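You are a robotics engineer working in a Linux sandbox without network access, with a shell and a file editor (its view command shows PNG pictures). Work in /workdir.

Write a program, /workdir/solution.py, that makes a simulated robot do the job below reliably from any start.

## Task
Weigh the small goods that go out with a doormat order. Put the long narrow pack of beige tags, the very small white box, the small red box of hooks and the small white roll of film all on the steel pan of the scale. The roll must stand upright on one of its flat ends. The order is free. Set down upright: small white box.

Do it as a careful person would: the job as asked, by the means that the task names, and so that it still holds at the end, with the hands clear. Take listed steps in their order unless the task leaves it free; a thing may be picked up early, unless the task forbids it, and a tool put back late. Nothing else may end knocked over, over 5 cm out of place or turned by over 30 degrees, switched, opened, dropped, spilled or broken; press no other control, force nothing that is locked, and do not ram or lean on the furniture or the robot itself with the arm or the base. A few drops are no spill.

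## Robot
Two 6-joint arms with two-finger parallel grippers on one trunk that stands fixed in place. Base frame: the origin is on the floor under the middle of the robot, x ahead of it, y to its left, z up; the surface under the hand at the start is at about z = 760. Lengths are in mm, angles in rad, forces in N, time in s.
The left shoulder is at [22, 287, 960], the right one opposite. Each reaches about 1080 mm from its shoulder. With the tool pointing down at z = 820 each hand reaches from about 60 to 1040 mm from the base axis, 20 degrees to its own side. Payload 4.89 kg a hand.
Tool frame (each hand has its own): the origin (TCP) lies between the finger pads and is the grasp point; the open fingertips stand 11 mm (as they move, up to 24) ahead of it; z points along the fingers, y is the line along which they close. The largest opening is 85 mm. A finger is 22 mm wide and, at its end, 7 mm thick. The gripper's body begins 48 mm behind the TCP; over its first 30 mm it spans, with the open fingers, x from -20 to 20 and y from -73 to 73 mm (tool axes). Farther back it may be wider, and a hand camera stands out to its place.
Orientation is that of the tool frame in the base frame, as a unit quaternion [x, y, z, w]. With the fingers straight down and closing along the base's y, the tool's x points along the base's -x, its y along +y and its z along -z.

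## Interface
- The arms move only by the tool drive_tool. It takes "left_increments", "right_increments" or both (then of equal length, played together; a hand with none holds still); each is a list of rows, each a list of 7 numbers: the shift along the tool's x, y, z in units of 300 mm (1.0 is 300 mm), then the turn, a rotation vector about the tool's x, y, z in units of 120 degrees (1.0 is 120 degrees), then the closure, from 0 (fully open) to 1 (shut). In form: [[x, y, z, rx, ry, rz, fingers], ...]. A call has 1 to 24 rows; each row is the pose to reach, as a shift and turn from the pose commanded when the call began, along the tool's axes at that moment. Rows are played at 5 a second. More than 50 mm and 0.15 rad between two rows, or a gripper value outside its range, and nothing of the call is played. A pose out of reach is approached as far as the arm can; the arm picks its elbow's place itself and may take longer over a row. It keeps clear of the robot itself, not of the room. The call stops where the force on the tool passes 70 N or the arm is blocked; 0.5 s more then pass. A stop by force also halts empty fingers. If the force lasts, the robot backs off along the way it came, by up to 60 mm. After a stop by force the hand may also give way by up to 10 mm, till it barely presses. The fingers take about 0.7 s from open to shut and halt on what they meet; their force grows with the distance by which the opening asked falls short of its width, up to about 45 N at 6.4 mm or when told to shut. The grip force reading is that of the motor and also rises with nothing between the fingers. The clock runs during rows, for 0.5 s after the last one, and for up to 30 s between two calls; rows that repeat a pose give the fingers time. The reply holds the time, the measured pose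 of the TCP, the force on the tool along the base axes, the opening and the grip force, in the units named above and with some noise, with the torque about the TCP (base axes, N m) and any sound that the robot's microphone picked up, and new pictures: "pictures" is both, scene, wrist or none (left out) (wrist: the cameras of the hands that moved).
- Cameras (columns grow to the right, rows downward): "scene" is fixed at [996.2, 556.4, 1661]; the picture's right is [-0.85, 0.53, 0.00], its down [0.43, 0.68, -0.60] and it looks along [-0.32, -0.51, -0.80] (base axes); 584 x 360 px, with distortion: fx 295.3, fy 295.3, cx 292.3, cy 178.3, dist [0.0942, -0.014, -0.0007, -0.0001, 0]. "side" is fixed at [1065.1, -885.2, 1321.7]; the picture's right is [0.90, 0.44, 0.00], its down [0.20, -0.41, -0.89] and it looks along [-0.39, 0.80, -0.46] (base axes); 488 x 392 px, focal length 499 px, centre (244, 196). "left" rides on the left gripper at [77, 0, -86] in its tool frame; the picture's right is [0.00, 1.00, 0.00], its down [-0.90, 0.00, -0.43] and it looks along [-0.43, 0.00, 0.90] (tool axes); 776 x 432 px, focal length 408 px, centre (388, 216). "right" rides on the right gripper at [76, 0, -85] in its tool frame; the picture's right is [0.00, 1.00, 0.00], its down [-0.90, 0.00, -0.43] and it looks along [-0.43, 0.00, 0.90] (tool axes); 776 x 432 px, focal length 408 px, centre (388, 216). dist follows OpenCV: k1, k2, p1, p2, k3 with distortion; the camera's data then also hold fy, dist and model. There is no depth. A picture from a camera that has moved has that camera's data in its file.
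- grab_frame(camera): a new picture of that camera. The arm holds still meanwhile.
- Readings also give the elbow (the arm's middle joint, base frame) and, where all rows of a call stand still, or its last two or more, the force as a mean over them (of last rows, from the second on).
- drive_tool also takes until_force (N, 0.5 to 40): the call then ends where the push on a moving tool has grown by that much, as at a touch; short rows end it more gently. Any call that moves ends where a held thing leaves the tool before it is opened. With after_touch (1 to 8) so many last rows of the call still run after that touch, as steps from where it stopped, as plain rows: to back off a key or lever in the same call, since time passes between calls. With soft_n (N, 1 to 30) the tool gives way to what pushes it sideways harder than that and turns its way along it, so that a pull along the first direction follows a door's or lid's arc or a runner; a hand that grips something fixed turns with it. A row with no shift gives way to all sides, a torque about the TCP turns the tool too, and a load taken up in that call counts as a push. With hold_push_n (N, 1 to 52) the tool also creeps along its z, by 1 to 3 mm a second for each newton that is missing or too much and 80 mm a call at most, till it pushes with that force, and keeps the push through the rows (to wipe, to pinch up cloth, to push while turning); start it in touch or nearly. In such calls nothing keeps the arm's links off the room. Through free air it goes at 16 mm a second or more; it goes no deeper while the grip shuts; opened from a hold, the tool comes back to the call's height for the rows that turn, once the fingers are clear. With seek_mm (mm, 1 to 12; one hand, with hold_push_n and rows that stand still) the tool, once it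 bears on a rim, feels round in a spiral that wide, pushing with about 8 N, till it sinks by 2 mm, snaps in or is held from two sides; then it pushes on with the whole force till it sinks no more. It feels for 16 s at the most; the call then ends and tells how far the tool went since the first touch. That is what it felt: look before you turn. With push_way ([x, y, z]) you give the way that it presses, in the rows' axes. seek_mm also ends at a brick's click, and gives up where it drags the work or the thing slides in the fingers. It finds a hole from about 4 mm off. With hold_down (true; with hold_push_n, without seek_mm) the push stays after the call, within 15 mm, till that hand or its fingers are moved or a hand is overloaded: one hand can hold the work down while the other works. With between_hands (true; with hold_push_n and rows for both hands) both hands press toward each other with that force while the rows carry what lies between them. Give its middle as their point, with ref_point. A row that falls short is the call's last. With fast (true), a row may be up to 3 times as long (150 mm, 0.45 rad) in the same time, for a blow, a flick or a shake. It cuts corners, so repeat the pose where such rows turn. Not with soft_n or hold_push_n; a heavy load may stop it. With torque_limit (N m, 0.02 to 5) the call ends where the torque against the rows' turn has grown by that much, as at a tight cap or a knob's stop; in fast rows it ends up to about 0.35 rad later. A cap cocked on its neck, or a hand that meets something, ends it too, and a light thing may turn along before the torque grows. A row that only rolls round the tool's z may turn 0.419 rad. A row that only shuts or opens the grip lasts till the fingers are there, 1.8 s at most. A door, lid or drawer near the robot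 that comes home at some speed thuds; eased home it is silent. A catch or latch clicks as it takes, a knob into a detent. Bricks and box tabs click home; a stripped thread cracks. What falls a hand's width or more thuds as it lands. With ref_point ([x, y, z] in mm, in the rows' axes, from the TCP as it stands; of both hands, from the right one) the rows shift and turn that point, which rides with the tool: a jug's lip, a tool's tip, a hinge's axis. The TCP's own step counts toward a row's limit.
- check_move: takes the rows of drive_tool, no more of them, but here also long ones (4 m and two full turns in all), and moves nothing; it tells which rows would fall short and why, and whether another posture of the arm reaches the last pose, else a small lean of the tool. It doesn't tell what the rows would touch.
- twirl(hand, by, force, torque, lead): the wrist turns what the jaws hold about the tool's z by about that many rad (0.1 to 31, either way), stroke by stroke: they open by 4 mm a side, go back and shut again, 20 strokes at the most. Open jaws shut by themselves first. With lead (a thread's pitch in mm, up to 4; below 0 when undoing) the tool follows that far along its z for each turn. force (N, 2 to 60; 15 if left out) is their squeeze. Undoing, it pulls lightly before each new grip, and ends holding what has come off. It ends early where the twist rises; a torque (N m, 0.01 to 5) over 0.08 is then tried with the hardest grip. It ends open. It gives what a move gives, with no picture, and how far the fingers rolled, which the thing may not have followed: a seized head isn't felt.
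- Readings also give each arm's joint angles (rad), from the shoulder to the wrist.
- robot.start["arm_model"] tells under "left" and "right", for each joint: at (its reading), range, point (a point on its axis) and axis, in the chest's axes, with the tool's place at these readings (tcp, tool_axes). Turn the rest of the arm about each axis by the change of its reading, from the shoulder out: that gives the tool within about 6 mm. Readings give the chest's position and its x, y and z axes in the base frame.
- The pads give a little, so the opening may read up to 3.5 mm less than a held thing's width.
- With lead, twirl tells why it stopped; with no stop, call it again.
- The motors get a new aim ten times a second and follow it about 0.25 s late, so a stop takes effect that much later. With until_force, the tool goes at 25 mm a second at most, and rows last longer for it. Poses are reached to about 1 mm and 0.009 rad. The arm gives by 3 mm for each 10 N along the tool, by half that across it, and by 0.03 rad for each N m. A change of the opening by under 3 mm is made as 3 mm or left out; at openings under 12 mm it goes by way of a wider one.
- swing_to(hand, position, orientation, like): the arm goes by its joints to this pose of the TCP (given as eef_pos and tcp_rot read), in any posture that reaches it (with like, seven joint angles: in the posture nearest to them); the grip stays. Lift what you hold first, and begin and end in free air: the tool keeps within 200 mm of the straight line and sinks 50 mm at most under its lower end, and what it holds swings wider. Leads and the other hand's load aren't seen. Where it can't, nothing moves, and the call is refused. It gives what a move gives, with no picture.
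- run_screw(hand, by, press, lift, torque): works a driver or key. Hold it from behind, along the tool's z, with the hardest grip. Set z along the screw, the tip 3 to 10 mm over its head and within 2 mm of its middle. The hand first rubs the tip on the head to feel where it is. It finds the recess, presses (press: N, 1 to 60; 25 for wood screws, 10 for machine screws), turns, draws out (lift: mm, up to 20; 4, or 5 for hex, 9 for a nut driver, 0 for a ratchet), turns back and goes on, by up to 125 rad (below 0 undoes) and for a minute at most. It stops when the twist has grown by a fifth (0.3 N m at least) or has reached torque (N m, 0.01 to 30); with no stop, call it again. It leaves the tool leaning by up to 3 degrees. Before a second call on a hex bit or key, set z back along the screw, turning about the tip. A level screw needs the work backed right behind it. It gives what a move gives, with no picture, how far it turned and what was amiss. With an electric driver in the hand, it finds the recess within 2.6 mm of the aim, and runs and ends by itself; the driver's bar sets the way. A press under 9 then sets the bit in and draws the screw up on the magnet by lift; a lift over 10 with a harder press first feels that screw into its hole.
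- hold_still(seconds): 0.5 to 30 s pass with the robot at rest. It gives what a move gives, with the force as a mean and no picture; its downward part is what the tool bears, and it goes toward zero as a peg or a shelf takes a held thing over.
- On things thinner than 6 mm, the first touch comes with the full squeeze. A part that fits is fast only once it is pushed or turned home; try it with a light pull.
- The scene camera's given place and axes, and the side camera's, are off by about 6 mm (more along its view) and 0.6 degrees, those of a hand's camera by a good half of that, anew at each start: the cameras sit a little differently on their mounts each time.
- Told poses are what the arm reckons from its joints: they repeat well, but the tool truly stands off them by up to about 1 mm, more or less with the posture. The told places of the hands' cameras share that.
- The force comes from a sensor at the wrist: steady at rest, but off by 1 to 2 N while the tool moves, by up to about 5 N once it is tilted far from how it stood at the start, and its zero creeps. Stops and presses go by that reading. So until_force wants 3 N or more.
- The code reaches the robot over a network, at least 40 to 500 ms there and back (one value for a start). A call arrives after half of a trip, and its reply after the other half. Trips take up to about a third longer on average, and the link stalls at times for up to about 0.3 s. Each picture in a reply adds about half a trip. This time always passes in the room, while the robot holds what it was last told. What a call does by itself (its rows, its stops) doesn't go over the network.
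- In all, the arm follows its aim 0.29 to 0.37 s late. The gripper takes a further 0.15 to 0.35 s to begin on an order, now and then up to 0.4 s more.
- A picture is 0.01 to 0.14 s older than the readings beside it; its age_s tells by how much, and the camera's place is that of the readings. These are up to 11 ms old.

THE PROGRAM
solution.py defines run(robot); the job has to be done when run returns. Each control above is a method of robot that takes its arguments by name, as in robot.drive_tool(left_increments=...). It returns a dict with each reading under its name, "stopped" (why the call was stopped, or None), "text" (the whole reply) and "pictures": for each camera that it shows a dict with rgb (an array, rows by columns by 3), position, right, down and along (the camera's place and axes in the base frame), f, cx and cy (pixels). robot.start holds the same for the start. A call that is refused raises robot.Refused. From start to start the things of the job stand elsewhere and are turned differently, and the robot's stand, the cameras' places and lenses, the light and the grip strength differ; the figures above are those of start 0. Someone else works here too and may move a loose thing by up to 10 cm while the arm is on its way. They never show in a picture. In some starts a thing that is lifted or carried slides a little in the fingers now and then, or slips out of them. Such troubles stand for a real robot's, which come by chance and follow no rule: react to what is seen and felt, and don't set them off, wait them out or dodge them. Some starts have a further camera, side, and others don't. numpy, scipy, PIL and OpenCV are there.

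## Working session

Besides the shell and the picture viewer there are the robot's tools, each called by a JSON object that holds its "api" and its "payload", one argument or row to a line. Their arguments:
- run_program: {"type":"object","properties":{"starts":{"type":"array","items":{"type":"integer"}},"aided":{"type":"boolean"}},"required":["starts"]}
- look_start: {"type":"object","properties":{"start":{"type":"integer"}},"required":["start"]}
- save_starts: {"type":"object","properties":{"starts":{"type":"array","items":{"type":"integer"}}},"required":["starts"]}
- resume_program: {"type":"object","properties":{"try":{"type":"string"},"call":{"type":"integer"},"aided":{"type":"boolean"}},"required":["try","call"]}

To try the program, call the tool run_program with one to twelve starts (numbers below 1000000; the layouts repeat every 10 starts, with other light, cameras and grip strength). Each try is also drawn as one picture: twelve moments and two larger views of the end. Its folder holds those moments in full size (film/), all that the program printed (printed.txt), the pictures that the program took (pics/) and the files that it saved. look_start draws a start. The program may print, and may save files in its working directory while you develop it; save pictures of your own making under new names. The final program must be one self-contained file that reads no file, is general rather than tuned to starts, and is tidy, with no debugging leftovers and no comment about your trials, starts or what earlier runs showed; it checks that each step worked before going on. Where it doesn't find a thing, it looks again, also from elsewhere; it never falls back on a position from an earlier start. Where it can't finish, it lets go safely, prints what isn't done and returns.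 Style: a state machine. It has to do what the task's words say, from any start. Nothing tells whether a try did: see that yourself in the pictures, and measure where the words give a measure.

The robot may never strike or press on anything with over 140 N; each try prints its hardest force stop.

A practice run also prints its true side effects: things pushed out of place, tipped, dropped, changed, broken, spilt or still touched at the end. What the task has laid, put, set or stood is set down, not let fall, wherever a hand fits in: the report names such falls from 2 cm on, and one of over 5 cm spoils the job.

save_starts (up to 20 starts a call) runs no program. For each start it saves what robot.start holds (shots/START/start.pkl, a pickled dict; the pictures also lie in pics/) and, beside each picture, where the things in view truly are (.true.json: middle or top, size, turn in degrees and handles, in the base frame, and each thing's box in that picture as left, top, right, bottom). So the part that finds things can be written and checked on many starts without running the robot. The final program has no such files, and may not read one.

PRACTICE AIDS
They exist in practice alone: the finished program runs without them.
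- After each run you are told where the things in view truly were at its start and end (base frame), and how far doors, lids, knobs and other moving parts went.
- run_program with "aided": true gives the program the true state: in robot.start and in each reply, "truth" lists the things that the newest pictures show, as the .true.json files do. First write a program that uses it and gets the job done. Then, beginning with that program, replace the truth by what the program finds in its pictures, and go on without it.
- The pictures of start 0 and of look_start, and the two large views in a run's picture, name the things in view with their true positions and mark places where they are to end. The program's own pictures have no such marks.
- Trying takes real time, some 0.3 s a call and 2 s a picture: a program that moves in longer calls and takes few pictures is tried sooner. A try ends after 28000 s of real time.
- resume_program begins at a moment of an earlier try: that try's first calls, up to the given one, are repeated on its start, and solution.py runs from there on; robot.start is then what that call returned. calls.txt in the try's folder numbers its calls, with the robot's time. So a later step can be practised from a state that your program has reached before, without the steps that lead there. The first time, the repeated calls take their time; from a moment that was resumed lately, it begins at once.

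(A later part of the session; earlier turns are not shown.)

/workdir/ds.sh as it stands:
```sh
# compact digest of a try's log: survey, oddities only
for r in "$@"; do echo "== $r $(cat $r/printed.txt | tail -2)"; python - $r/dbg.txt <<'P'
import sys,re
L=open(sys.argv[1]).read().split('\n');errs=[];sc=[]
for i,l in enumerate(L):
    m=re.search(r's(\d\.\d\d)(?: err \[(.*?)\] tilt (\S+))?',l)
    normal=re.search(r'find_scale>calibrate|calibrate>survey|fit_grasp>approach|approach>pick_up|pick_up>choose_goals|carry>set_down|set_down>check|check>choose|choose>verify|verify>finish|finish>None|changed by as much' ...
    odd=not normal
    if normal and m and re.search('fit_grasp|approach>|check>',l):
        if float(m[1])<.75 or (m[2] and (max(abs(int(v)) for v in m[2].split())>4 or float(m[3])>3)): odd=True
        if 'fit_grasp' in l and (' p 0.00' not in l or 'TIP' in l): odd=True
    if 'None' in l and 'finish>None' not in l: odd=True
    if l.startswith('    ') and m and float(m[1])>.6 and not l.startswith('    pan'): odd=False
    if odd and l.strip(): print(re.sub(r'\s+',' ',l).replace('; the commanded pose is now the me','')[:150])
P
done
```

{"api": "run_program", "payload": {
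  "starts": [40,41,42,43,44,45,46,47,48,49],
  "aided": true
}}

```text
start 40: the program ran to its end; ended at 370 s after 131 calls; force stops 0; side effects: none; picture: runs/020_start40/film.png
truly, at the start (base frame, mm): white film roll middle [878.0, 315.0, 792.0], turned -90.0 degrees; parcel scale pan top [710.0, -350.0, 865.0], turned -90.0 degrees; pack of kraft tags middle [892.0, 367.0, 769.0], turned -93.0 degrees; small white box middle [755.0, 38.0, 773.0], turned 24.0 degrees; red box of hooks middle [507.0, -125.0, 772.0], turned -105.0 degrees; parcel scale tare button middle [546.0, -410.0, 824.0], slid to -0.0 (shut 0.0, open 2.0); parcel scale middle [690.0, -350.0, 970.0], turned -90.0 degrees; white ballpoint pen middle [583.0, 391.0, 766.0], turned -93.0 degrees; yellow parcel tape middle [536.0, 334.0, 784.0], turned -90.0 degrees; shipping label middle [705.0, 15.0, 761.0], its own corners [[664.0, -48.0, 761.0], [740.0, -52.0, 761.0], [746.0, 78.0, 761.0], [670.0, 82.0, 761.0]], 100% lying open; black divider board middle [672.0, 297.0, 835.0], turned -112.0 degrees
truly, at the end (base frame, mm): white film roll middle [671.0, -343.0, 896.0], turned -90.0 degrees; parcel scale pan top [710.0, -350.0, 865.0], turned -90.0 degrees; pack of kraft tags middle [710.0, -243.0, 873.0], turned -89.0 degrees; small white box middle [731.0, -403.0, 878.0], turned 90.0 degrees; red box of hooks middle [672.0, -453.0, 877.0], turned -180.0 degrees; parcel scale tare button middle [546.0, -410.0, 824.0], slid to -0.0 (shut 0.0, open 2.0)
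truly, parts that move: parcel scale tare button slides from 0 (shut) to 2 (open) mm: -0 at the start, -0 to -0 on the way, -0 at the end; stapler arm turns from 0 (shut) to 9 (open) degrees: -0 at the start, -0 to -0 on the way, -0 at the end
All four things are on the pan.

start 41: the program ran to its end; ended at 355 s after 135 calls; force stops 0; side effects: none; picture: runs/020_start41/film.png
truly, at the start (base frame, mm): white film roll middle [892.0, 198.0, 792.0], turned -176.0 degrees; parcel scale pan top [710.0, -450.0, 865.0], turned -90.0 degrees; pack of kraft tags middle [892.0, 267.0, 769.0], turned -93.0 degrees; small white box middle [756.0, -28.0, 773.0], turned -27.0 degrees; red box of hooks middle [589.0, -213.0, 772.0], turned 135.0 degrees; parcel scale middle [690.0, -450.0, 970.0], turned -90.0 degrees; black divider board middle [672.0, 197.0, 835.0], turned -112.0 degrees; amber parcel tape middle [518.0, 129.0, 782.0], turned -90.0 degrees; mat grip pack middle [663.0, 101.0, 776.0], turned -93.0 degrees; mat grip pack middle [661.0, 146.0, 776.0], turned -93.0 degrees; black grip box middle [697.0, 167.0, 797.0], turned -93.0 degrees; mat grip pack middle [659.0, 101.0, 768.0], turned -93.0 degrees; mat grip pack middle [671.0, 190.0, 776.0], turned -93.0 degrees; mat grip pack middle [669.0, 145.0, 768.0], turned -93.0 degrees; yellow parcel tape middle [536.0, 234.0, 784.0], turned -90.0 degrees; mat grip pack middle [667.0, 190.0, 768.0], turned -93.0 degrees
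truly, at the end (base frame, mm): white film roll middle [670.0, -446.0, 896.0], turned 179.0 degrees; parcel scale pan top [710.0, -450.0, 865.0], turned -90.0 degrees; pack of kraft tags middle [711.0, -346.0, 873.0], turned -90.0 degrees; small white box middle [728.0, -506.0, 878.0], turned -90.0 degrees; red box of hooks middle [668.0, -556.0, 877.0], turned 180.0 degrees; parcel scale tare button middle [546.0, -510.0, 824.0], slid to -0.0 (shut 0.0, open 2.0)
truly, parts that move: parcel scale tare button slides from 0 (shut) to 2 (open) mm: -0 at the start, -0 to -0 on the way, -0 at the end; top drawer unit drawer slides from 0 (shut) to 455 (open) mm: 0 at the start, 0 to 0 on the way, 0 at the end; stapler arm turns from 0 (shut) to 9 (open) degrees: -0 at the start, -0 to -0 on the way, -0 at the end
All four things are on the pan.

start 42: the program ran to its end; ended at 389 s after 147 calls; force stops 0; side effects: none; picture: runs/020_start42/film.png
truly, at the start (base frame, mm): white film roll middle [878.0, 265.0, 792.0], turned -90.0 degrees; parcel scale pan top [710.0, -400.0, 865.0], turned -90.0 degrees; pack of kraft tags middle [892.0, 317.0, 769.0], turned -93.0 degrees; small white box middle [703.0, -176.0, 773.0], turned 20.0 degrees; red box of hooks middle [577.0, -175.0, 772.0], turned 168.0 degrees; parcel scale middle [690.0, -400.0, 970.0], turned -90.0 degrees; parcel scale tare button middle [546.0, -460.0, 824.0], slid to -0.0 (shut 0.0, open 2.0); black divider board middle [672.0, 247.0, 835.0], turned -112.0 degrees; amber parcel tape middle [518.0, 179.0, 782.0], turned -90.0 degrees; yellow parcel tape middle [536.0, 284.0, 784.0], turned -90.0 degrees; mat grip pack middle [661.0, 196.0, 776.0], turned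 -93.0 degrees; mat grip pack middle [663.0, 151.0, 776.0], turned -93.0 degrees; mat grip pack middle [671.0, 240.0, 776.0], turned -93.0 degrees; black grip box middle [697.0, 217.0, 797.0], turned -93.0 degrees; mat grip pack middle [669.0, 195.0, 768.0], turned -93.0 degrees; mat grip pack middle [670.0, 284.0, 776.0], turned -93.0 degrees
truly, at the end (base frame, mm): white film roll middle [673.0, -391.0, 896.0], turned -95.0 degrees; parcel scale pan top [710.0, -400.0, 865.0], turned -90.0 degrees; pack of kraft tags middle [714.0, -290.0, 873.0], turned -89.0 degrees; small white box middle [732.0, -451.0, 878.0], turned 90.0 degrees; red box of hooks middle [673.0, -501.0, 877.0], turned 90.0 degrees; parcel scale tare button middle [546.0, -460.0, 824.0], slid to -0.0 (shut 0.0, open 2.0)
truly, parts that move: parcel scale tare button slides from 0 (shut) to 2 (open) mm: -0 at the start, -0 to -0 on the way, -0 at the end; stapler arm turns from 0 (shut) to 9 (open) degrees: -0 at the start, -0 to -0 on the way, -0 at the end
All four things are on the pan.

start 43: the program ran to its end; ended at 369 s after 141 calls; force stops 0; side effects: none; picture: runs/020_start43/film.png
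truly, at the start (base frame, mm): white film roll middle [828.0, 315.0, 792.0], turned -90.0 degrees; parcel scale pan top [660.0, -350.0, 865.0], turned -90.0 degrees; pack of kraft tags middle [842.0, 368.0, 769.0], turned -92.0 degrees; small white box middle [475.0, 55.0, 773.0], turned -89.0 degrees; red box of hooks middle [509.0, -119.0, 772.0], turned 90.0 degrees; black divider board middle [622.0, 297.0, 835.0], turned -111.0 degrees; parcel scale tare button middle [496.0, -410.0, 824.0], slid to -0.0 (shut 0.0, open 2.0); parcel scale middle [640.0, -350.0, 970.0], turned -90.0 degrees; mat grip pack middle [611.0, 246.0, 776.0], turned -93.0 degrees; black grip box middle [647.0, 267.0, 797.0], turned -93.0 degrees; mat grip pack middle [613.0, 201.0, 776.0], turned -93.0 degrees; mat grip pack middle [621.0, 290.0, 776.0], turned -93.0 degrees; amber parcel tape middle [468.0, 229.0, 782.0], turned -90.0 degrees; mat grip pack middle [619.0, 245.0, 768.0], turned -93.0 degrees; mat grip pack middle [609.0, 201.0, 768.0], turned -93.0 degrees; mat grip pack middle [617.0, 290.0, 768.0], turned -93.0 degrees
truly, at the end (base frame, mm): white film roll middle [622.0, -342.0, 896.0], turned -89.0 degrees; parcel scale pan top [660.0, -350.0, 865.0], turned -90.0 degrees; pack of kraft tags middle [660.0, -241.0, 873.0], turned -89.0 degrees; small white box middle [683.0, -401.0, 878.0], turned -90.0 degrees; red box of hooks middle [620.0, -452.0, 877.0], turned -180.0 degrees; parcel scale tare button middle [496.0, -410.0, 824.0], slid to -0.0 (shut 0.0, open 2.0); yellow parcel tape middle [486.0, 334.0, 784.0], turned -90.0 degrees; white ballpoint pen middle [532.0, 391.0, 766.0], turned -93.0 degrees
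truly, parts that move: parcel scale tare button slides from 0 (shut) to 2 (open) mm: -0 at the start, -0 to -0 on the way, -0 at the end; top drawer unit drawer slides from 0 (shut) to 455 (open) mm: 0 at the start, 0 to 0 on the way, 0 at the end; stapler arm turns from 0 (shut) to 9 (open) degrees: -0 at the start, -0 to -0 on the way, -0 at the end
All four things are on the pan.

start 44: the program ran to its end; ended at 362 s after 145 calls; force stops 0; side effects: none; picture: runs/020_start44/film.png
truly, at the start (base frame, mm): white film roll middle [878.0, 265.0, 792.0], turned -90.0 degrees; parcel scale pan top [710.0, -400.0, 865.0], turned -90.0 degrees; pack of kraft tags middle [892.0, 317.0, 769.0], turned -93.0 degrees; small white box middle [697.0, -123.0, 773.0], turned 55.0 degrees; red box of hooks middle [482.0, -153.0, 772.0], turned -29.0 degrees; parcel scale tare button middle [546.0, -460.0, 824.0], slid to -0.0 (shut 0.0, open 2.0); parcel scale middle [690.0, -400.0, 970.0], turned -90.0 degrees; black divider board middle [672.0, 247.0, 835.0], turned -112.0 degrees; amber parcel tape middle [518.0, 179.0, 782.0], turned -90.0 degrees; mat grip pack middle [663.0, 151.0, 776.0], turned -93.0 degrees; mat grip pack middle [661.0, 196.0, 776.0], turned -93.0 degrees; mat grip pack middle [669.0, 195.0, 768.0], turned -93.0 degrees; black grip box middle [697.0, 217.0, 797.0], turned -93.0 degrees; mat grip pack middle [671.0, 240.0, 776.0], turned -93.0 degrees; yellow parcel tape middle [536.0, 284.0, 784.0], turned -90.0 degrees; mat grip pack middle [667.0, 240.0, 768.0], turned -93.0 degrees
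truly, at the end (base frame, mm): white film roll middle [670.0, -395.0, 896.0], turned -78.0 degrees; parcel scale pan top [710.0, -400.0, 865.0], turned -90.0 degrees; pack of kraft tags middle [711.0, -295.0, 873.0], turned -90.0 degrees; small white box middle [731.0, -455.0, 878.0], turned 90.0 degrees; red box of hooks middle [671.0, -505.0, 877.0], turned 0.0 degrees; parcel scale tare button middle [546.0, -460.0, 824.0], slid to -0.0 (shut 0.0, open 2.0)
truly, parts that move: parcel scale tare button slides from 0 (shut) to 2 (open) mm: -0 at the start, -0 to -0 on the way, -0 at the end; top drawer unit drawer slides from 0 (shut) to 455 (open) mm: 0 at the start, 0 to 0 on the way, 0 at the end; stapler arm turns from 0 (shut) to 9 (open) degrees: -0 at the start, -0 to -0 on the way, -0 at the end
All four things are on the pan.

start 45: the program ran to its end; ended at 355 s after 145 calls; force stops 0; side effects: none; picture: runs/020_start45/film.png
truly, at the start (base frame, mm): white film roll middle [836.0, 254.0, 792.0], turned -98.0 degrees; parcel scale pan top [660.0, -400.0, 865.0], turned -90.0 degrees; pack of kraft tags middle [842.0, 317.0, 769.0], turned -93.0 degrees; small white box middle [594.0, -54.0, 773.0], turned 123.0 degrees; red box of hooks middle [445.0, -111.0, 772.0], turned 127.0 degrees; parcel scale middle [640.0, -400.0, 970.0], turned -90.0 degrees; parcel scale tare button middle [496.0, -460.0, 824.0], slid to -0.0 (shut 0.0, open 2.0); amber parcel tape middle [468.0, 179.0, 782.0], turned -90.0 degrees; black divider board middle [622.0, 247.0, 835.0], turned -112.0 degrees; mat grip pack middle [613.0, 151.0, 776.0], turned -93.0 degrees; mat grip pack middle [611.0, 196.0, 776.0], turned -93.0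 degrees; yellow parcel tape middle [486.0, 284.0, 784.0], turned -90.0 degrees; mat grip pack middle [619.0, 195.0, 768.0], turned -93.0 degrees; black grip box middle [647.0, 217.0, 797.0], turned -93.0 degrees; mat grip pack middle [621.0, 240.0, 776.0], turned -93.0 degrees; shipping label middle [655.0, -35.0, 761.0], its own corners [[614.0, -98.0, 761.0], [690.0, -102.0, 761.0], [696.0, 28.0, 761.0], [620.0, 32.0, 761.0]], 100% lying open
truly, at the end (base frame, mm): white film roll middle [620.0, -389.0, 896.0], turned -98.0 degrees; parcel scale pan top [660.0, -400.0, 865.0], turned -90.0 degrees; pack of kraft tags middle [660.0, -288.0, 873.0], turned -90.0 degrees; small white box middle [681.0, -439.0, 878.0], turned 90.0 degrees; red box of hooks middle [619.0, -498.0, 877.0], turned -180.0 degrees; parcel scale tare button middle [496.0, -460.0, 824.0], slid to -0.0 (shut 0.0, open 2.0); parcel scale middle [640.0, -400.0, 970.0], turned -90.0 degrees
truly, parts that move: parcel scale tare button slides from 0 (shut) to 2 (open) mm: -0 at the start, -0 to -0 on the way, -0 at the end; stapler arm turns from 0 (shut) to 9 (open) degrees: -0 at the start, -0 to -0 on the way, -0 at the end
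All four things are on the pan.

start 46: the program ran to its end; ended at 404 s after 165 calls; force stops 0; side effects: none; picture: runs/020_start46/film.png
truly, at the start (base frame, mm): white film roll middle [778.0, 315.0, 792.0], turned -90.0 degrees; parcel scale pan top [610.0, -350.0, 865.0], turned -90.0 degrees; pack of kraft tags middle [792.0, 367.0, 769.0], turned -93.0 degrees; small white box middle [637.0, -58.0, 773.0], turned -49.0 degrees; red box of hooks middle [469.0, -109.0, 772.0], turned -29.0 degrees; parcel scale middle [590.0, -350.0, 970.0], turned -90.0 degrees; black divider board middle [572.0, 297.0, 835.0], turned -112.0 degrees; mat grip pack middle [563.0, 201.0, 776.0], turned -93.0 degrees; mat grip pack middle [559.0, 201.0, 768.0], turned -93.0 degrees; mat grip pack middle [561.0, 246.0, 776.0], turned -93.0 degrees; black grip box middle [597.0, 267.0, 797.0], turned -93.0 degrees; mat grip pack middle [569.0, 245.0, 768.0], turned -93.0 degrees; amber parcel tape middle [418.0, 229.0, 782.0], turned -90.0 degrees; mat grip pack middle [571.0, 290.0, 776.0], turned -93.0 degrees; mat grip pack middle [567.0, 290.0, 768.0], turned -93.0 degrees; orange crayon marker middle [659.0, 256.0, 774.0], turned 177.0 degrees
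truly, at the end (base frame, mm): white film roll middle [570.0, -341.0, 896.0], turned -90.0 degrees; parcel scale pan top [610.0, -350.0, 865.0], turned -90.0 degrees; pack of kraft tags middle [609.0, -241.0, 873.0], turned -90.0 degrees; small white box middle [629.0, -401.0, 878.0], turned 1.0 degrees; red box of hooks middle [570.0, -452.0, 877.0], turned -90.0 degrees; parcel scale tare button middle [446.0, -410.0, 824.0], slid to -0.0 (shut 0.0, open 2.0); parcel scale middle [590.0, -350.0, 970.0], turned -90.0 degrees; yellow parcel tape middle [436.0, 334.0, 784.0], turned -90.0 degrees; black divider board middle [572.0, 297.0, 835.0], turned -112.0 degrees; white ballpoint pen middle [483.0, 391.0, 766.0], turned -93.0 degrees
truly, parts that move: parcel scale tare button slides from 0 (shut) to 2 (open) mm: -0 at the start, -0 to -0 on the way, -0 at the end; stapler arm turns from 0 (shut) to 9 (open) degrees: -0 at the start, -0 to -0 on the way, -0 at the end
All four things are on the pan.

start 47: the program ran to its end; ended at 380 s after 151 calls; force stops 0; side effects: none; picture: runs/020_start47/film.png
truly, at the start (base frame, mm): white film roll middle [828.0, 265.0, 792.0], turned -90.0 degrees; parcel scale pan top [660.0, -400.0, 865.0], turned -90.0 degrees; pack of kraft tags middle [842.0, 317.0, 769.0], turned -93.0 degrees; small white box middle [540.0, -25.0, 773.0], turned -43.0 degrees; red box of hooks middle [718.0, -151.0, 772.0], turned 62.0 degrees; parcel scale middle [640.0, -400.0, 970.0], turned -90.0 degrees; black divider board middle [622.0, 247.0, 835.0], turned -112.0 degrees; amber parcel tape middle [468.0, 179.0, 782.0], turned -90.0 degrees; mat grip pack middle [613.0, 151.0, 776.0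], turned -93.0 degrees; mat grip pack middle [611.0, 196.0, 776.0], turned -93.0 degrees; mat grip pack middle [609.0, 151.0, 768.0], turned -93.0 degrees; black grip box middle [647.0, 217.0, 797.0], turned -93.0 degrees; yellow parcel tape middle [486.0, 284.0, 784.0], turned -90.0 degrees; mat grip pack middle [619.0, 195.0, 768.0], turned -93.0 degrees; mat grip pack middle [621.0, 240.0, 776.0], turned -93.0 degrees; mat grip pack middle [617.0, 240.0, 768.0], turned -93.0 degrees
truly, at the end (base frame, mm): white film roll middle [622.0, -390.0, 896.0], turned -81.0 degrees; parcel scale pan top [660.0, -400.0, 865.0], turned -90.0 degrees; pack of kraft tags middle [662.0, -291.0, 873.0], turned -90.0 degrees; small white box middle [682.0, -441.0, 878.0], turned 0.0 degrees; red box of hooks middle [621.0, -501.0, 877.0], turned 180.0 degrees; parcel scale tare button middle [496.0, -460.0, 824.0], slid to -0.0 (shut 0.0, open 2.0); parcel scale middle [640.0, -400.0, 970.0], turned -90.0 degrees
truly, parts that move: parcel scale tare button slides from 0 (shut) to 2 (open) mm: -0 at the start, -0 to -0 on the way, -0 at the end; stapler arm turns from 0 (shut) to 9 (open) degrees: -0 at the start, -0 to -0 on the way, -0 at the end
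All four things are on the pan.

start 48: the program ran to its end; ended at 885 s after 395 calls; force stops 0; side effects: none; picture: runs/020_start48/film.png
truly, at the start (base frame, mm): white film roll middle [828.0, 215.0, 792.0], turned -90.0 degrees; parcel scale pan top [660.0, -450.0, 865.0], turned -90.0 degrees; pack of kraft tags middle [842.0, 268.0, 769.0], turned -92.0 degrees; small white box middle [445.0, 42.0, 773.0], turned 70.0 degrees; red box of hooks middle [496.0, -145.0, 772.0], turned 174.0 degrees; parcel scale middle [640.0, -450.0, 970.0], turned -90.0 degrees; black divider board middle [622.0, 197.0, 835.0], turned -111.0 degrees; parcel scale tare button middle [496.0, -510.0, 824.0], slid to -0.0 (shut 0.0, open 2.0); mat grip pack middle [613.0, 101.0, 776.0], turned -93.0 degrees; amber parcel tape middle [468.0, 129.0, 782.0], turned -90.0 degrees; mat grip pack middle [611.0, 146.0, 776.0], turned -93.0 degrees; mat grip pack middle [609.0, 101.0, 768.0], turned -93.0 degrees; black grip box middle [647.0, 167.0, 797.0], turned -93.0 degrees; mat grip pack middle [619.0, 145.0, 768.0], turned -93.0 degrees; mat grip pack middle [621.0, 190.0, 776.0], turned -93.0 degrees; mat grip pack middle [617.0, 190.0, 768.0], turned -93.0 degrees
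truly, at the end (base frame, mm): white film roll middle [663.0, -409.0, 896.0], turned -90.0 degrees; parcel scale pan top [660.0, -450.0, 865.0], turned -90.0 degrees; pack of kraft tags middle [516.0, -68.0, 768.0], turned -90.0 degrees; small white box middle [619.0, -469.0, 878.0], turned -1.0 degrees; red box of hooks middle [621.0, -549.0, 877.0], turned 179.0 degrees; parcel scale tare button middle [496.0, -510.0, 824.0], slid to -0.0 (shut 0.0, open 2.0); parcel scale middle [640.0, -450.0, 970.0], turned -90.0 degrees
truly, parts that move: parcel scale tare button slides from 0 (shut) to 2 (open) mm: -0 at the start, -0 to -0 on the way, -0 at the end; top drawer unit drawer slides from 0 (shut) to 455 (open) mm: 0 at the start, 0 to 0 on the way, 0 at the end; stapler arm turns from 0 (shut) to 9 (open) degrees: -0 at the start, -0 to -0 on the way, -0 at the end
Not done: pack of tags.

start 49: the program ran to its end; ended at 382 s after 146 calls; force stops 0; side effects: none; picture: runs/020_start49/film.png
truly, at the start (base frame, mm): white film roll middle [878.0, 215.0, 792.0], turned -90.0 degrees; parcel scale pan top [710.0, -450.0, 865.0], turned -90.0 degrees; pack of kraft tags middle [892.0, 268.0, 769.0], turned -92.0 degrees; small white box middle [662.0, -248.0, 773.0], turned 35.0 degrees; red box of hooks middle [598.0, -147.0, 772.0], turned 157.0 degrees; black divider board middle [672.0, 197.0, 835.0], turned -111.0 degrees; parcel scale tare button middle [546.0, -510.0, 824.0], slid to -0.0 (shut 0.0, open 2.0); amber parcel tape middle [518.0, 129.0, 782.0], turned -90.0 degrees; parcel scale middle [690.0, -450.0, 970.0], turned -90.0 degrees; yellow parcel tape middle [536.0, 234.0, 784.0], turned -90.0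 degrees; mat grip pack middle [663.0, 101.0, 776.0], turned -93.0 degrees; mat grip pack middle [661.0, 146.0, 776.0], turned -93.0 degrees; mat grip pack middle [669.0, 145.0, 768.0], turned -93.0 degrees; black grip box middle [697.0, 167.0, 797.0], turned -93.0 degrees; mat grip pack middle [671.0, 190.0, 776.0], turned -93.0 degrees; mat grip pack middle [667.0, 190.0, 768.0], turned -93.0 degrees
truly, at the end (base frame, mm): white film roll middle [672.0, -440.0, 896.0], turned -90.0 degrees; parcel scale pan top [710.0, -450.0, 865.0], turned -90.0 degrees; pack of kraft tags middle [712.0, -339.0, 873.0], turned -89.0 degrees; small white box middle [742.0, -499.0, 878.0], turned 91.0 degrees; red box of hooks middle [674.0, -550.0, 877.0], turned -179.0 degrees; parcel scale tare button middle [546.0, -510.0, 824.0], slid to -0.0 (shut 0.0, open 2.0)
truly, parts that move: parcel scale tare button slides from 0 (shut) to 2 (open) mm: -0 at the start, -0 to -0 on the way, -0 at the end; stapler arm turns from 0 (shut) to 9 (open) degrees: -0 at the start, -0 to -0 on the way, -0 at the end
All four things are on the pan.
```

```bash
cd /workdir; cut -c1-190 runs/020_start48/dbg.txt | sed 's/the force on the tool changed by as much as was asked; the//' | head -150
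```

```text
   6.6 #3 p1 find_scale>calibrate (1s) 
  23.3 #12 p5 calibrate>survey (1s) 
  43.6 #25 p11 survey>choose (25s) pan 226x315x10 [ 661 -449  855] y-1 s0.00
    193x193x76 [650 170 760] y-3 s0.88
    101x101x46 [468 130 760] y0 s0.81
    101x101x46 [485 234 760] y0 s0.59
    red box of hooks 70x45x24 [ 496 -146  760] y-6 s0.92
    small white box 40x21x26 [446  48 760] y-21 s0.88
    roll of film 58x58x62 [832 218 760] y0 s0.93
    pack of tags 165x26x16 [842 268 760] y-3 s0.77
    [array([ 3.1, -2.1, -0.1]), array([ 2.9, -2.5,  6.5])]
  71.2 #27 p12 fit_grasp>approach (0s) red 70x45x24 [ 496 -144  760] y-5 s0.96 err [0 1 0] tilt 0 | right yaw -5 p 0.00 w 45 sh 0 op 69
  75.7 #30 p13 approach>pick_up (1s) red 70x45x24 [ 495 -145  760] y-5 s0.96 err [-1  0  0] tilt 0
  83.2 #33 p13 pick_up>choose_goals (0s) gap 44.4
  93.9 #35 p13 carry>set_down (2s) to 70x45x24 [ 620 -549  865] y-1 s0.00
   stop#37 stopped in row 18 (right hand):  [ 620. -549.  892.] 44.4 [0.2, -0.4, 1.6]
 104.7 #40 p13 set_down>check (0s) 
 106.3 #42 p14 check>choose (1s) red 70x45x24 [ 620 -548  865] y-1 s0.94 err [-1  1  0] tilt 0
 112.4 #44 p15 fit_grasp>approach (0s) small 40x21x26 [445  42 760] y-21 s0.95 err [0 0 0] tilt 0 | right yaw 69 p 0.00 w 40 sh 0 op 64
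 117.4 #47 p16 approach>pick_up (1s) small 40x21x26 [445  43 760] y-21 s0.95 err [0 1 0] tilt 0
 124.2 #50 p16 pick_up>choose_goals (0s) gap 40.0
   stop#51 stopped in row 17 (right hand): the held thing left the tool; the commanded pose is now th [ 532. -164.  825.] 0.0 [0.9, -0.5, 0.2]
 131.6 #51 p16 carry RAISED Slipped()
 137.2 #54 p16 lost_hold>check (0s) 
 138.8 #56 p17 check>choose (2s) small 40x21x26 [ 504 -110  760] y-18 s0.88 err [-1  3  0] tilt 0
 145.2 #58 p18 look_closer>read_label (2s) 
 158.4 #63 p20 read_label>fit_grasp (2s) upside [0. 0. 1.]
 158.4 #63 p20 fit_grasp>approach (0s) small 40x21x26 [ 505 -112  760] y-16 s0.77 err [0 1 0] tilt 0 | right yaw -16 p 0.00 w 21 sh 0 op 45
 171.0 #68 p21 approach>pick_up (1s) small 40x21x26 [ 505 -112  760] y-16 s0.77 err [0 1 0] tilt 0
 178.3 #71 p21 pick_up>choose_goals (0s) gap 20.8
   stop#72 stopped in row 17 (right hand): the held thing left the tool; the commanded pose is now th [ 634. -248.  884.] 0.0 [0.2, 0.4, 0.1]
 185.1 #72 p21 carry RAISED Slipped()
 190.5 #75 p21 lost_hold>check (0s) 
 192.3 #77 p22 check>choose (5s) small 40x21x26 [ 629 -245  760] y-8 s0.78 err [-3  1  0] tilt 0
 201.3 #79 p23 look_closer>read_label (4s) 
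 211.2 #81 p24 read_label>fit_grasp (1s) upside [0. 0. 1.]
 211.2 #81 p24 fit_grasp>approach (0s) small 40x21x26 [ 631 -245  760] y-9 s0.87 err [-1  1  0] tilt 0 | right yaw 81 p -0.25 w 40 sh 0 op 64
 221.7 #85 p25 approach>pick_up (1s) small 40x21x26 [ 632 -245  760] y-9 s0.87 err [0 1 0] tilt 0
 228.8 #88 p25 pick_up>choose_goals (0s) gap 40.0
 238.7 #90 p25 carry>set_down (3s) to 40x21x26 [ 620 -469  865] y89 s0.00
   stop#92 stopped in row 19 (right hand):  [ 624. -468.  892.] 40.0 [1.5, 1.0, 0.5]
 249.7 #95 p25 set_down>check (0s) 
 251.9 #97 p26 check>choose (2s) small 40x21x26 [ 620 -467  865] y-89 s0.88 err [1 2 0] tilt 0
 260.6 #100 p27 fit_grasp>approach (0s) roll 58x58x62 [829 215 760] y0 s0.97 err [ 1  0 -1] tilt 0 | left yaw 0 p 0.00 w 58 sh 0 op 82
 265.1 #103 p28 approach>pick_up (1s) roll 58x58x62 [828 215 760] y0 s0.97 err [ 0  0 -1] tilt 0
 273.5 #106 p28 pick_up>choose_goals (0s) gap 58.0
 285.9 #108 p28 carry>set_down (5s) to 58x58x62 [554 -68 760] y0 s0.00
   stop#110 stopped in row 20 (left hand):   [555. -68. 801.] 58.0 [-0.5, -0.3, 0.2]
 297.4 #113 p28 set_down>check (0s) 
 299.2 #115 p29 check>choose (1s) roll 58x58x62 [556 -68 760] y0 s0.92 err [2 0 0] tilt 0
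 308.4 #118 p30 fit_grasp>approach (0s) roll 58x58x62 [554 -67 760] y0 s0.88 err [0 1 0] tilt 0 | right yaw 0 p 0.00 w 58 sh 0 op 82
 312.7 #121 p31 approach>pick_up (1s) roll 58x58x62 [553 -68 760] y0 s0.88 err [-1  0  0] tilt 0
 320.9 #124 p31 pick_up>choose_goals (0s) gap 58.0
 331.1 #126 p31 carry>set_down (2s) to 58x58x62 [ 661 -409  865] y-1 s0.00
   stop#128 stopped in row 19 (right hand):  [ 662. -409.  908.] 58.0 [1.2, -0.3, 0.7]
 342.5 #131 p31 set_down>check (0s) 
 344.3 #133 p32 check>choose (1s) roll 58x58x62 [ 663 -408  865] y0 s0.97 err [0 1 0] tilt 0
 352.4 #136 p33 fit_grasp>approach (0s) pack 165x26x16 [842 268 760] y-2 s0.88 err [ 0  0 -1] tilt 1 | left yaw -2 p 0.00 w 26 sh 0 op 50
 357.4 #139 p34 approach>pick_up (1s) pack 165x26x16 [842 268 760] y-2 s0.88 err [ 0  0 -1] tilt 1
 364.1 #142 p34 pick_up>choose_goals (0s) gap 25.6
 377.0 #144 p34 carry>set_down (4s) to 165x26x16 [514 -68 760] y0 s0.00
   stop#146 stopped in row 15 (left hand):   [514. -68. 793.] 25.6 [-0.1, -1.0, 0.2]
 387.4 #149 p34 set_down>check (0s) 
 389.0 #151 p35 check>choose (2s) pack 165x26x16 [515 -68 760] y-0 s0.98 err [1 0 0] tilt 0
 398.8 #154 p36 fit_grasp>approach (0s) pack 165x26x16 [514 -67 760] y-0 s0.98 err [0 1 0] tilt 0 | right yaw -0 p 0.00 w 26 sh 0 op 50
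 404.1 #157 p37 approach>pick_up (1s) pack 165x26x16 [513 -67 760] y-0 s0.98 err [-1  1  0] tilt 0
 410.7 #160 p37 pick_up>choose_goals (0s) gap 25.6
 415.2 #161 p37 carry>set_down (2s) to 165x26x16 [514 -68 760] y0 s0.00
   stop#163 stopped in row 19 (right hand):  [514. -68. 787.] 25.6 [0.7, -0.1, 0.3]
 426.5 #166 p37 set_down>check (0s) 
 428.4 #168 p38 check>choose (2s) pack 165x26x16 [514 -67 760] y-1 s0.98 err [-1  1  0] tilt 0
 431.5 #170 p39 fit_grasp>approach (0s) pack 165x26x16 [514 -67 760] y-0 s0.96 err [-1  1  0] tilt 0 | right yaw -0 p 0.00 w 26 sh 0 op 50
 436.4 #173 p40 approach>pick_up (1s) pack 165x26x16 [513 -67 760] y-0 s0.96 err [-2  1  0] tilt 0
 443.3 #176 p40 pick_up>choose_goals (0s) gap 25.6
 447.6 #177 p40 carry>set_down (2s) to 165x26x16 [514 -68 760] y0 s0.00
   stop#179 stopped in row 19 (right hand):  [514. -67. 787.] 25.6 [0.6, -0.2, 0.6]
 458.6 #182 p40 set_down>check (0s) 
 460.2 #184 p41 check>choose (1s) pack 165x26x16 [515 -66 760] y-0 s0.97 err [-1  1  0] tilt 0
 463.0 #186 p42 fit_grasp>approach (0s) pack 165x26x16 [515 -66 760] y0 s0.98 err [-1  1  0] tilt 0 | right yaw 0 p 0.00 w 26 sh 0 op 50
 468.5 #189 p43 approach>pick_up (1s) pack 165x26x16 [515 -66 760] y0 s0.98 err [-1  1  0] tilt 0
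 475.2 #192 p43 pick_up>choose_goals (0s) gap 25.6
 479.7 #193 p43 carry>set_down (2s) to 165x26x16 [514 -68 760] y0 s0.00
   stop#195 stopped in row 18 (right hand):  [514. -68. 788.] 25.6 [1.5, 0.1, 1.4]
 490.4 #198 p43 set_down>check (0s) 
 492.0 #200 p44 check>choose (2s) pack 165x26x16 [514 -67 760] y-0 s0.97 err [-1  1  0] tilt 0
 495.2 #202 p45 fit_grasp>approach (0s) pack 165x26x16 [514 -67 760] y-0 s0.97 err [-1  1  0] tilt 0 | right yaw -0 p 0.00 w 26 sh 0 op 50
 500.4 #205 p46 approach>pick_up (1s) pack 165x26x16 [514 -67 760] y-0 s0.97 err [-1  1  0] tilt 0
 507.2 #208 p46 pick_up>choose_goals (0s) gap 25.6
 510.8 #209 p46 carry>set_down (1s) to 165x26x16 [514 -68 760] y0 s0.00
   stop#211 stopped in row 18 (right hand):  [514. -68. 787.] 25.6 [0.5, 0.1, 0.9]
 521.8 #214 p46 set_down>check (0s) 
 523.4 #216 p47 check>choose (2s) pack 165x26x16 [514 -67 760] y0 s0.96 err [-1  1  0] tilt 0
 526.6 #218 p48 fit_grasp>approach (0s) pack 165x26x16 [514 -67 760] y0 s0.97 err [-1  1  0] tilt 0 | right yaw 0 p 0.00 w 26 sh 0 op 50
 532.0 #221 p49 approach>pick_up (1s) pack 165x26x16 [514 -67 760] y0 s0.97 err [-1  1  0] tilt 0
 539.0 #224 p49 pick_up>choose_goals (0s) gap 25.6
 542.5 #225 p49 carry>set_down (1s) to 165x26x16 [514 -68 760] y0 s0.00
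   stop#227 stopped in row 19 (right hand):  [514. -68. 787.] 25.6 [1.3, 0.5, 1.0]
 553.5 #230 p49 set_down>check (0s) 
 555.0 #232 p50 check>choose (2s) pack 165x26x16 [514 -67 760] y0 s0.97 err [-1  1  0] tilt 0
 558.3 #234 p51 fit_grasp>approach (0s) pack 165x26x16 [515 -67 760] y0 s0.97 err [0 1 0] tilt 0 | right yaw 0 p 0.00 w 26 sh 0 op 50
 563.2 #237 p52 approach>pick_up (1s) pack 165x26x16 [514 -67 760] y0 s0.97 err [-1  1  0] tilt 0
 569.9 #240 p52 pick_up>choose_goals (0s) gap 25.6
 573.4 #241 p52 carry>set_down (1s) to 165x26x16 [514 -68 760] y0 s0.00
   stop#243 stopped in row 19 (right hand):  [514. -68. 787.] 25.6 [0.8, 0.6, 1.1]
 584.6 #246 p52 set_down>check (0s) 
 586.2 #248 p53 check>choose (1s) pack 165x26x16 [515 -67 760] y-0 s0.98 err [-1  1  0] tilt 0
 589.3 #250 p54 fit_grasp>approach (0s) pack 165x26x16 [515 -67 760] y-1 s0.97 err [-1  1  0] tilt 0 | right yaw -1 p 0.00 w 26 sh 0 op 50
 594.3 #253 p55 approach>pick_up (1s) pack 165x26x16 [515 -68 760] y-1 s0.97 err [-1  0  0] tilt 0
 600.8 #256 p55 pick_up>choose_goals (0s) gap 25.6
 604.4 #257 p55 carry>set_down (2s) to 165x26x16 [514 -68 760] y0 s0.00
   stop#259 stopped in row 18 (right hand):  [514. -68. 787.] 25.6 [1.0, 0.2, 0.9]
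 615.5 #262 p55 set_down>check (0s) 
 617.1 #264 p56 check>choose (2s) pack 165x26x16 [514 -67 760] y-0 s0.97 err [-1  1  0] tilt 0
 620.4 #266 p57 fit_grasp>approach (0s) pack 165x26x16 [515 -67 760] y-0 s0.98 err [0 1 0] tilt 0 | right yaw -0 p 0.00 w 26 sh 0 op 50
 625.2 #269 p58 approach>pick_up (1s) pack 165x26x16 [514 -67 760] y-0 s0.98 err [-1  1  0] tilt 0
 632.1 #272 p58 pick_up>choose_goals (0s) gap 25.6
 636.4 #273 p58 carry>set_down (2s) to 165x26x16 [514 -68 760] y0 s0.00
   stop#275 stopped in row 19 (right hand):  [514. -67. 787.] 25.6 [0.2, -0.1, 0.3]
 647.8 #278 p58 set_down>check (0s) 
 649.5 #280 p59 check>choose (2s) pack 165x26x16 [514 -66 760] y0 s0.93 err [-2  1  0] tilt 0
 652.8 #282 p60 fit_grasp>approach (0s) pack 165x26x16 [515 -67 760] y0 s0.97 err [-1  0  0] tilt 0 | right yaw 0 p 0.00 w 26 sh 0 op 50
 658.0 #285 p61 approach>pick_up (1s) pack 165x26x16 [515 -67 760] y0 s0.97 err [-1  0  0] tilt 0
 665.1 #288 p61 pick_up>choose_goals (0s) gap 25.6
 669.2 #289 p61 carry>set_down (2s) to 165x26x16 [514 -68 760] y0 s0.00
   stop#291 stopped in row 18 (right hand):  [514. -67. 787.] 25.6 [0.5, -0.3, 1.6]
 680.3 #294 p61 set_down>check (0s) 
 681.9 #296 p62 check>choose (2s) pack 165x26x16 [513 -67 760] y-0 s0.93 err [-2  1  0] tilt 0
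 685.2 #298 p63 fit_grasp>approach (0s) pack 165x26x16 [514 -67 760] y-0 s0.98 err [-1  1  0] tilt 0 | right yaw -0 p 0.00 w 26 sh 0 op 50
 691.0 #301 p64 approach>pick_up (1s) pack 165x26x16 [514 -67 760] y-0 s0.98 err [-1  1  0] tilt 0
 698.1 #304 p64 pick_up>choose_goals (0s) gap 25.6
 702.3 #305 p64 carry>set_down (2s) to 165x26x16 [514 -68 760] y0 s0.00
   stop#307 stopped in row 19 (right hand):  [514. -68. 787.] 25.6 [0.9, 0.4, 1.1]
 713.7 #310 p64 set_down>check (0s) 
 715.4 #312 p65 check>choose (2s) pack 165x26x16 [515 -67 760] y0 s0.98 err [-1  0  0] tilt 0
 718.8 #314 p66 fit_grasp>approach (0s) pack 165x26x16 [514 -66 760] y0 s0.98 err [-2  1  0] tilt 0 | right yaw 0 p 0.00 w 26 sh 0 op 50
 724.2 #317 p67 approach>pick_up (1s) pack 165x26x16 [514 -67 760] y0 s0.98 err [-2  0  0] tilt 0
 731.2 #320 p67 pick_up>choose_goals (0s) gap 25.6
 735.6 #321 p67 carry>set_down (2s) to 165x26x16 [514 -68 760] y0 s0.00
   stop#323 stopped in row 19 (right hand):  [514. -68. 786.] 25.6 [1.0, -0.2, 1.3]
 746.7 #326 p67 set_down>check (0s) 
 748.3 #328 p68 check>choose (2s) pack 165x26x16 [514 -67 760] y-0 s0.98 err [-1  1  0] tilt 0
 751.8 #330 p69 fit_grasp>approach (0s) pack 165x26x16 [513 -67 760] y-0 s0.93 err [-2  1  0] tilt 0 | right yaw -0 p 0.00 w 26 sh 0 op 50
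 757.4 #333 p70 approach>pick_up (1s) pack 165x26x16 [513 -67 760] y-0 s0.93 err [-2  1  0] tilt 0
 765.1 #336 p70 pick_up>choose_goals (0s) gap 25.6
 768.7 #337 p70 carry>set_down (2s) to 165x26x16 [514 -68 760] y0 s0.00
   stop#339 stopped in row 19 (right hand):  [515. -67. 787.] 25.6 [-0.1, 0.3, 1.3]
 780.0 #342 p70 set_down>check (0s) 
 781.7 #344 p71 check>choose (1s) pack 165x26x16 [515 -67 760] y-0 s0.94 err [-1  1  0] tilt 0
 784.6 #346 p72 fit_grasp>approach (0s) pack 165x26x16 [516 -67 760] y-1 s0.98 err [0 1 0] tilt 0 | right yaw -1 p 0.00 w 26 sh 0 op 50
 789.8 #349 p73 approach>pick_up (1s) pack 165x26x16 [515 -68 760] y-1 s0.98 err [-1  0  0] tilt 0
```

```bash
cd /workdir; bash ds.sh runs/020_start4[0-79]
```

```text
== runs/020_start40 All four things are on the pan.
 48.9 #25 p11 survey>choose (26s) pan 226x315x10 [ 711 -353 855] y1 s0.00
 101x101x46 [531 334 760] y0 s0.30
 [array([ 3.7, 2.2, -1. ]), array([-1.9, -2.6, -4.3])]
 stop#70 stopped in row 14 (left hand): the held thing left the tool; the commanded pose is now the [622. 19. 854.] 4.0 [0.3, 0.7, 1.0]
 200.3 #70 p19 carry RAISED Slipped()
 206.3 #73 p19 lost_hold>check (0s) 
== runs/020_start41 All four things are on the pan.
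 47.8 #27 p12 survey>choose (26s) pan 226x315x10 [ 709 -456 855] y-0 s0.00
 [array([ 3.6, -0.8, -7.4]), array([-1. , -1.4, 5.9])]
== runs/020_start42 All four things are on the pan.
 46.8 #25 p11 survey>choose (27s) pan 226x315x10 [ 712 -401 855] y0 s0.00
 [array([ 7.6, 1.3, -5.1]), array([ 1.8, 3.8, -7.4])]
 stop#69 stopped in row 9 (left hand): the held thing left the tool; the commanded pose is now the [860. 180. 858.] 0.0 [0.0, 0.8, 0.4]
 185.2 #69 p19 carry RAISED Slipped()
 191.3 #72 p19 lost_hold>check (0s) 
== runs/020_start43 All four things are on the pan.
 45.5 #25 p11 survey>choose (27s) pan 226x315x10 [ 661 -351 855] y1 s0.00
 101x101x46 [486 333 760] y0 s0.28
 [array([ 0.8, -1.9, -10. ]), array([ 2.7, -1.4, -2.1])]
 85.9 #32 p13 approach>choose (0s) red 70x45x24 [ 508 -121 760] y-90 s0.98 err [-60 -53 0] tilt 0
== runs/020_start44 All four things are on the pan.
 43.2 #25 p11 survey>choose (28s) pan 226x315x10 [ 710 -405 855] y0 s0.00
 [array([ 2.8, -0.9, 0.8]), array([ 8.9, -2.7, -3.6])]
 stop#106 stopped in row 18 (left hand): the held thing left the tool; the commanded pose is now the [576. -18. 809.] 0.0 [0.6, -0.8, 0.4]
 273.9 #106 p25 carry RAISED Slipped()
 279.2 #109 p25 lost_hold>check (0s) 
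 stop#121 stopped in row 13 (right hand): the held thing left the tool; the commanded pose is now th [ 684. -172. 826.] 0.0 [-0.1, 0.3, 0.3]
 311.4 #121 p28 carry RAISED Slipped()
 316.6 #124 p28 lost_hold>check (0s) 
== runs/020_start45 All four things are on the pan.
 43.1 #25 p11 survey>choose (26s) pan 226x315x10 [ 660 -399 855] y0 s0.00
 101x101x46 [485 286 760] y0 s0.29
 [array([ 0.3, 0.8, -1.3]), array([-0.7, 1.2, -2.8])]
 82.0 #32 p13 approach>choose (1s) red 70x45x24 [ 446 -110 760] y-53 s1.00 err [-79 -8 0] tilt 0
 127.8 #54 p18 fit_grasp>approach (0s) small 40x21x26 [594 -56 760] y33 s0.70 err [ 0 -2 0] tilt 1 | right yaw 33 p 0.00 w 21 sh 0 op 45
 135.2 #58 p19 approach>pick_up (1s) small 40x21x26 [594 -55 760] y33 s0.70 err [ 0 -1 0] tilt 1
== runs/020_start46 All four things are on the pan.
 42.7 #25 p11 survey>choose (25s) pan 226x315x10 [ 609 -351 855] y0 s0.00
 101x101x46 [437 333 760] y0 s0.25
 [array([-1.7, 1.1, -3.4]), array([ 2.4, 0.9, -2.9])]
 stop#34 stopped in row 10 (right hand): the held thing left the tool; the commanded pose is now th [ 525. -139. 878.] 27.2 [-0.3, 0.1, -0.5]
 87.1 #34 p13 carry RAISED Slipped()
 92.6 #37 p13 lost_hold>check (0s) 
 99.9 #41 p15 fit_grasp>approach (0s) red 70x45x24 [ 504 -130 760] y-20 s0.99 err [-2 -1 0] tilt 0 | right yaw 70 p -0.25 w 70 sh 0 op 85
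 stop#66 stopped in row 16 (right hand): the held thing left the tool; the commanded pose is now th [ 594. -164. 908.] 0.0 [-0.1, 0.2, -0.2]
 158.3 #66 p19 carry RAISED Slipped()
 164.1 #69 p19 lost_hold>check (0s) 
 173.0 #73 p21 look_closer>read_label (3s) 
 178.8 #75 p22 read_label>fit_grasp (1s) upside [0. 0. 1.]
 178.8 #75 p22 fit_grasp>approach (1s) small 40x21x26 [ 592 -157 760] y17 s0.93 err [0 0 0] tilt 0 | right yaw -73 p 0.25 w 40 sh -6 op 64
== runs/020_start47 All four things are on the pan.
 43.5 #25 p11 survey>choose (25s) pan 226x315x10 [ 661 -401 855] y-0 s0.00
 101x101x46 [484 283 760] y0 s0.29
 [array([ 1.9, -0.1, 4.6]), array([-1.9, 0.5, 1.3])]
 stop#52 stopped in row 4 (right hand): the held thing left the tool; the commanded pose is now the [ 604. -226. 920.] 0.0 [1.0, -0.5, 0.4]
 133.6 #52 p16 carry RAISED Slipped()
 139.2 #55 p16 lost_hold>check (0s) 
 148.7 #59 p18 look_closer>read_label (3s) 
 154.5 #61 p19 read_label>fit_grasp (1s) upside [0. 0. 1.]
 154.5 #61 p19 fit_grasp>approach (0s) small 40x21x26 [ 600 -209 760] y10 s0.85 err [2 1 0] tilt 0 | right yaw -80 p 0.25 w 40 sh 0 op 64
== runs/020_start49 All four things are on the pan.
 45.0 #25 p11 survey>choose (25s) pan 226x315x10 [ 712 -450 855] y1 s0.00
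 roll of film 58x58x62 [880 217 760] y0 s0.47
 [array([-1.9, -0.5, 0.3]), array([-2. , -3.1, 2.9])]
 115.4 #44 p15 fit_grasp>approach (0s) small 40x21x26 [ 663 -248 760] y-55 s0.84 err [1 0 0] tilt 0 | right yaw -55 p 0.50 w 21 sh 0 op 45
 stop#106 stopped in row 9 (left hand): the held thing left the tool; the commanded pose is now the [904. 195. 821.] 0.0 [-0.9, 0.4, -0.9]
 279.6 #106 p25 carry RAISED Slipped()
 285.1 #109 p25 lost_hold>check (0s) 
 286.9 #111 p26 check>choose (3s) pack 165x26x16 [906 226 760] y10 s0.78 err [-2 2 -4] tilt 11
 291.8 #113 p27 fit_grasp>approach (0s) pack 165x26x16 [906 226 760] y9 s0.92 err [-2 2 -4] tilt 11 | left yaw 9 p 0.00 w 26 sh 0 op 50
 298.3 #116 p28 approach>pick_up (1s) pack 165x26x16 [906 225 760] y9 s0.92 err [-2 1 -4] tilt 11
 stop#121 stopped in row 19 (left hand): the held thing left the tool; the commanded pose is now the [558. -71. 810.] 0.0 [0.5, 0.8, -0.1]
 321.1 #121 p28 carry RAISED Slipped()
 326.9 #124 p28 lost_hold>check (0s) 
```

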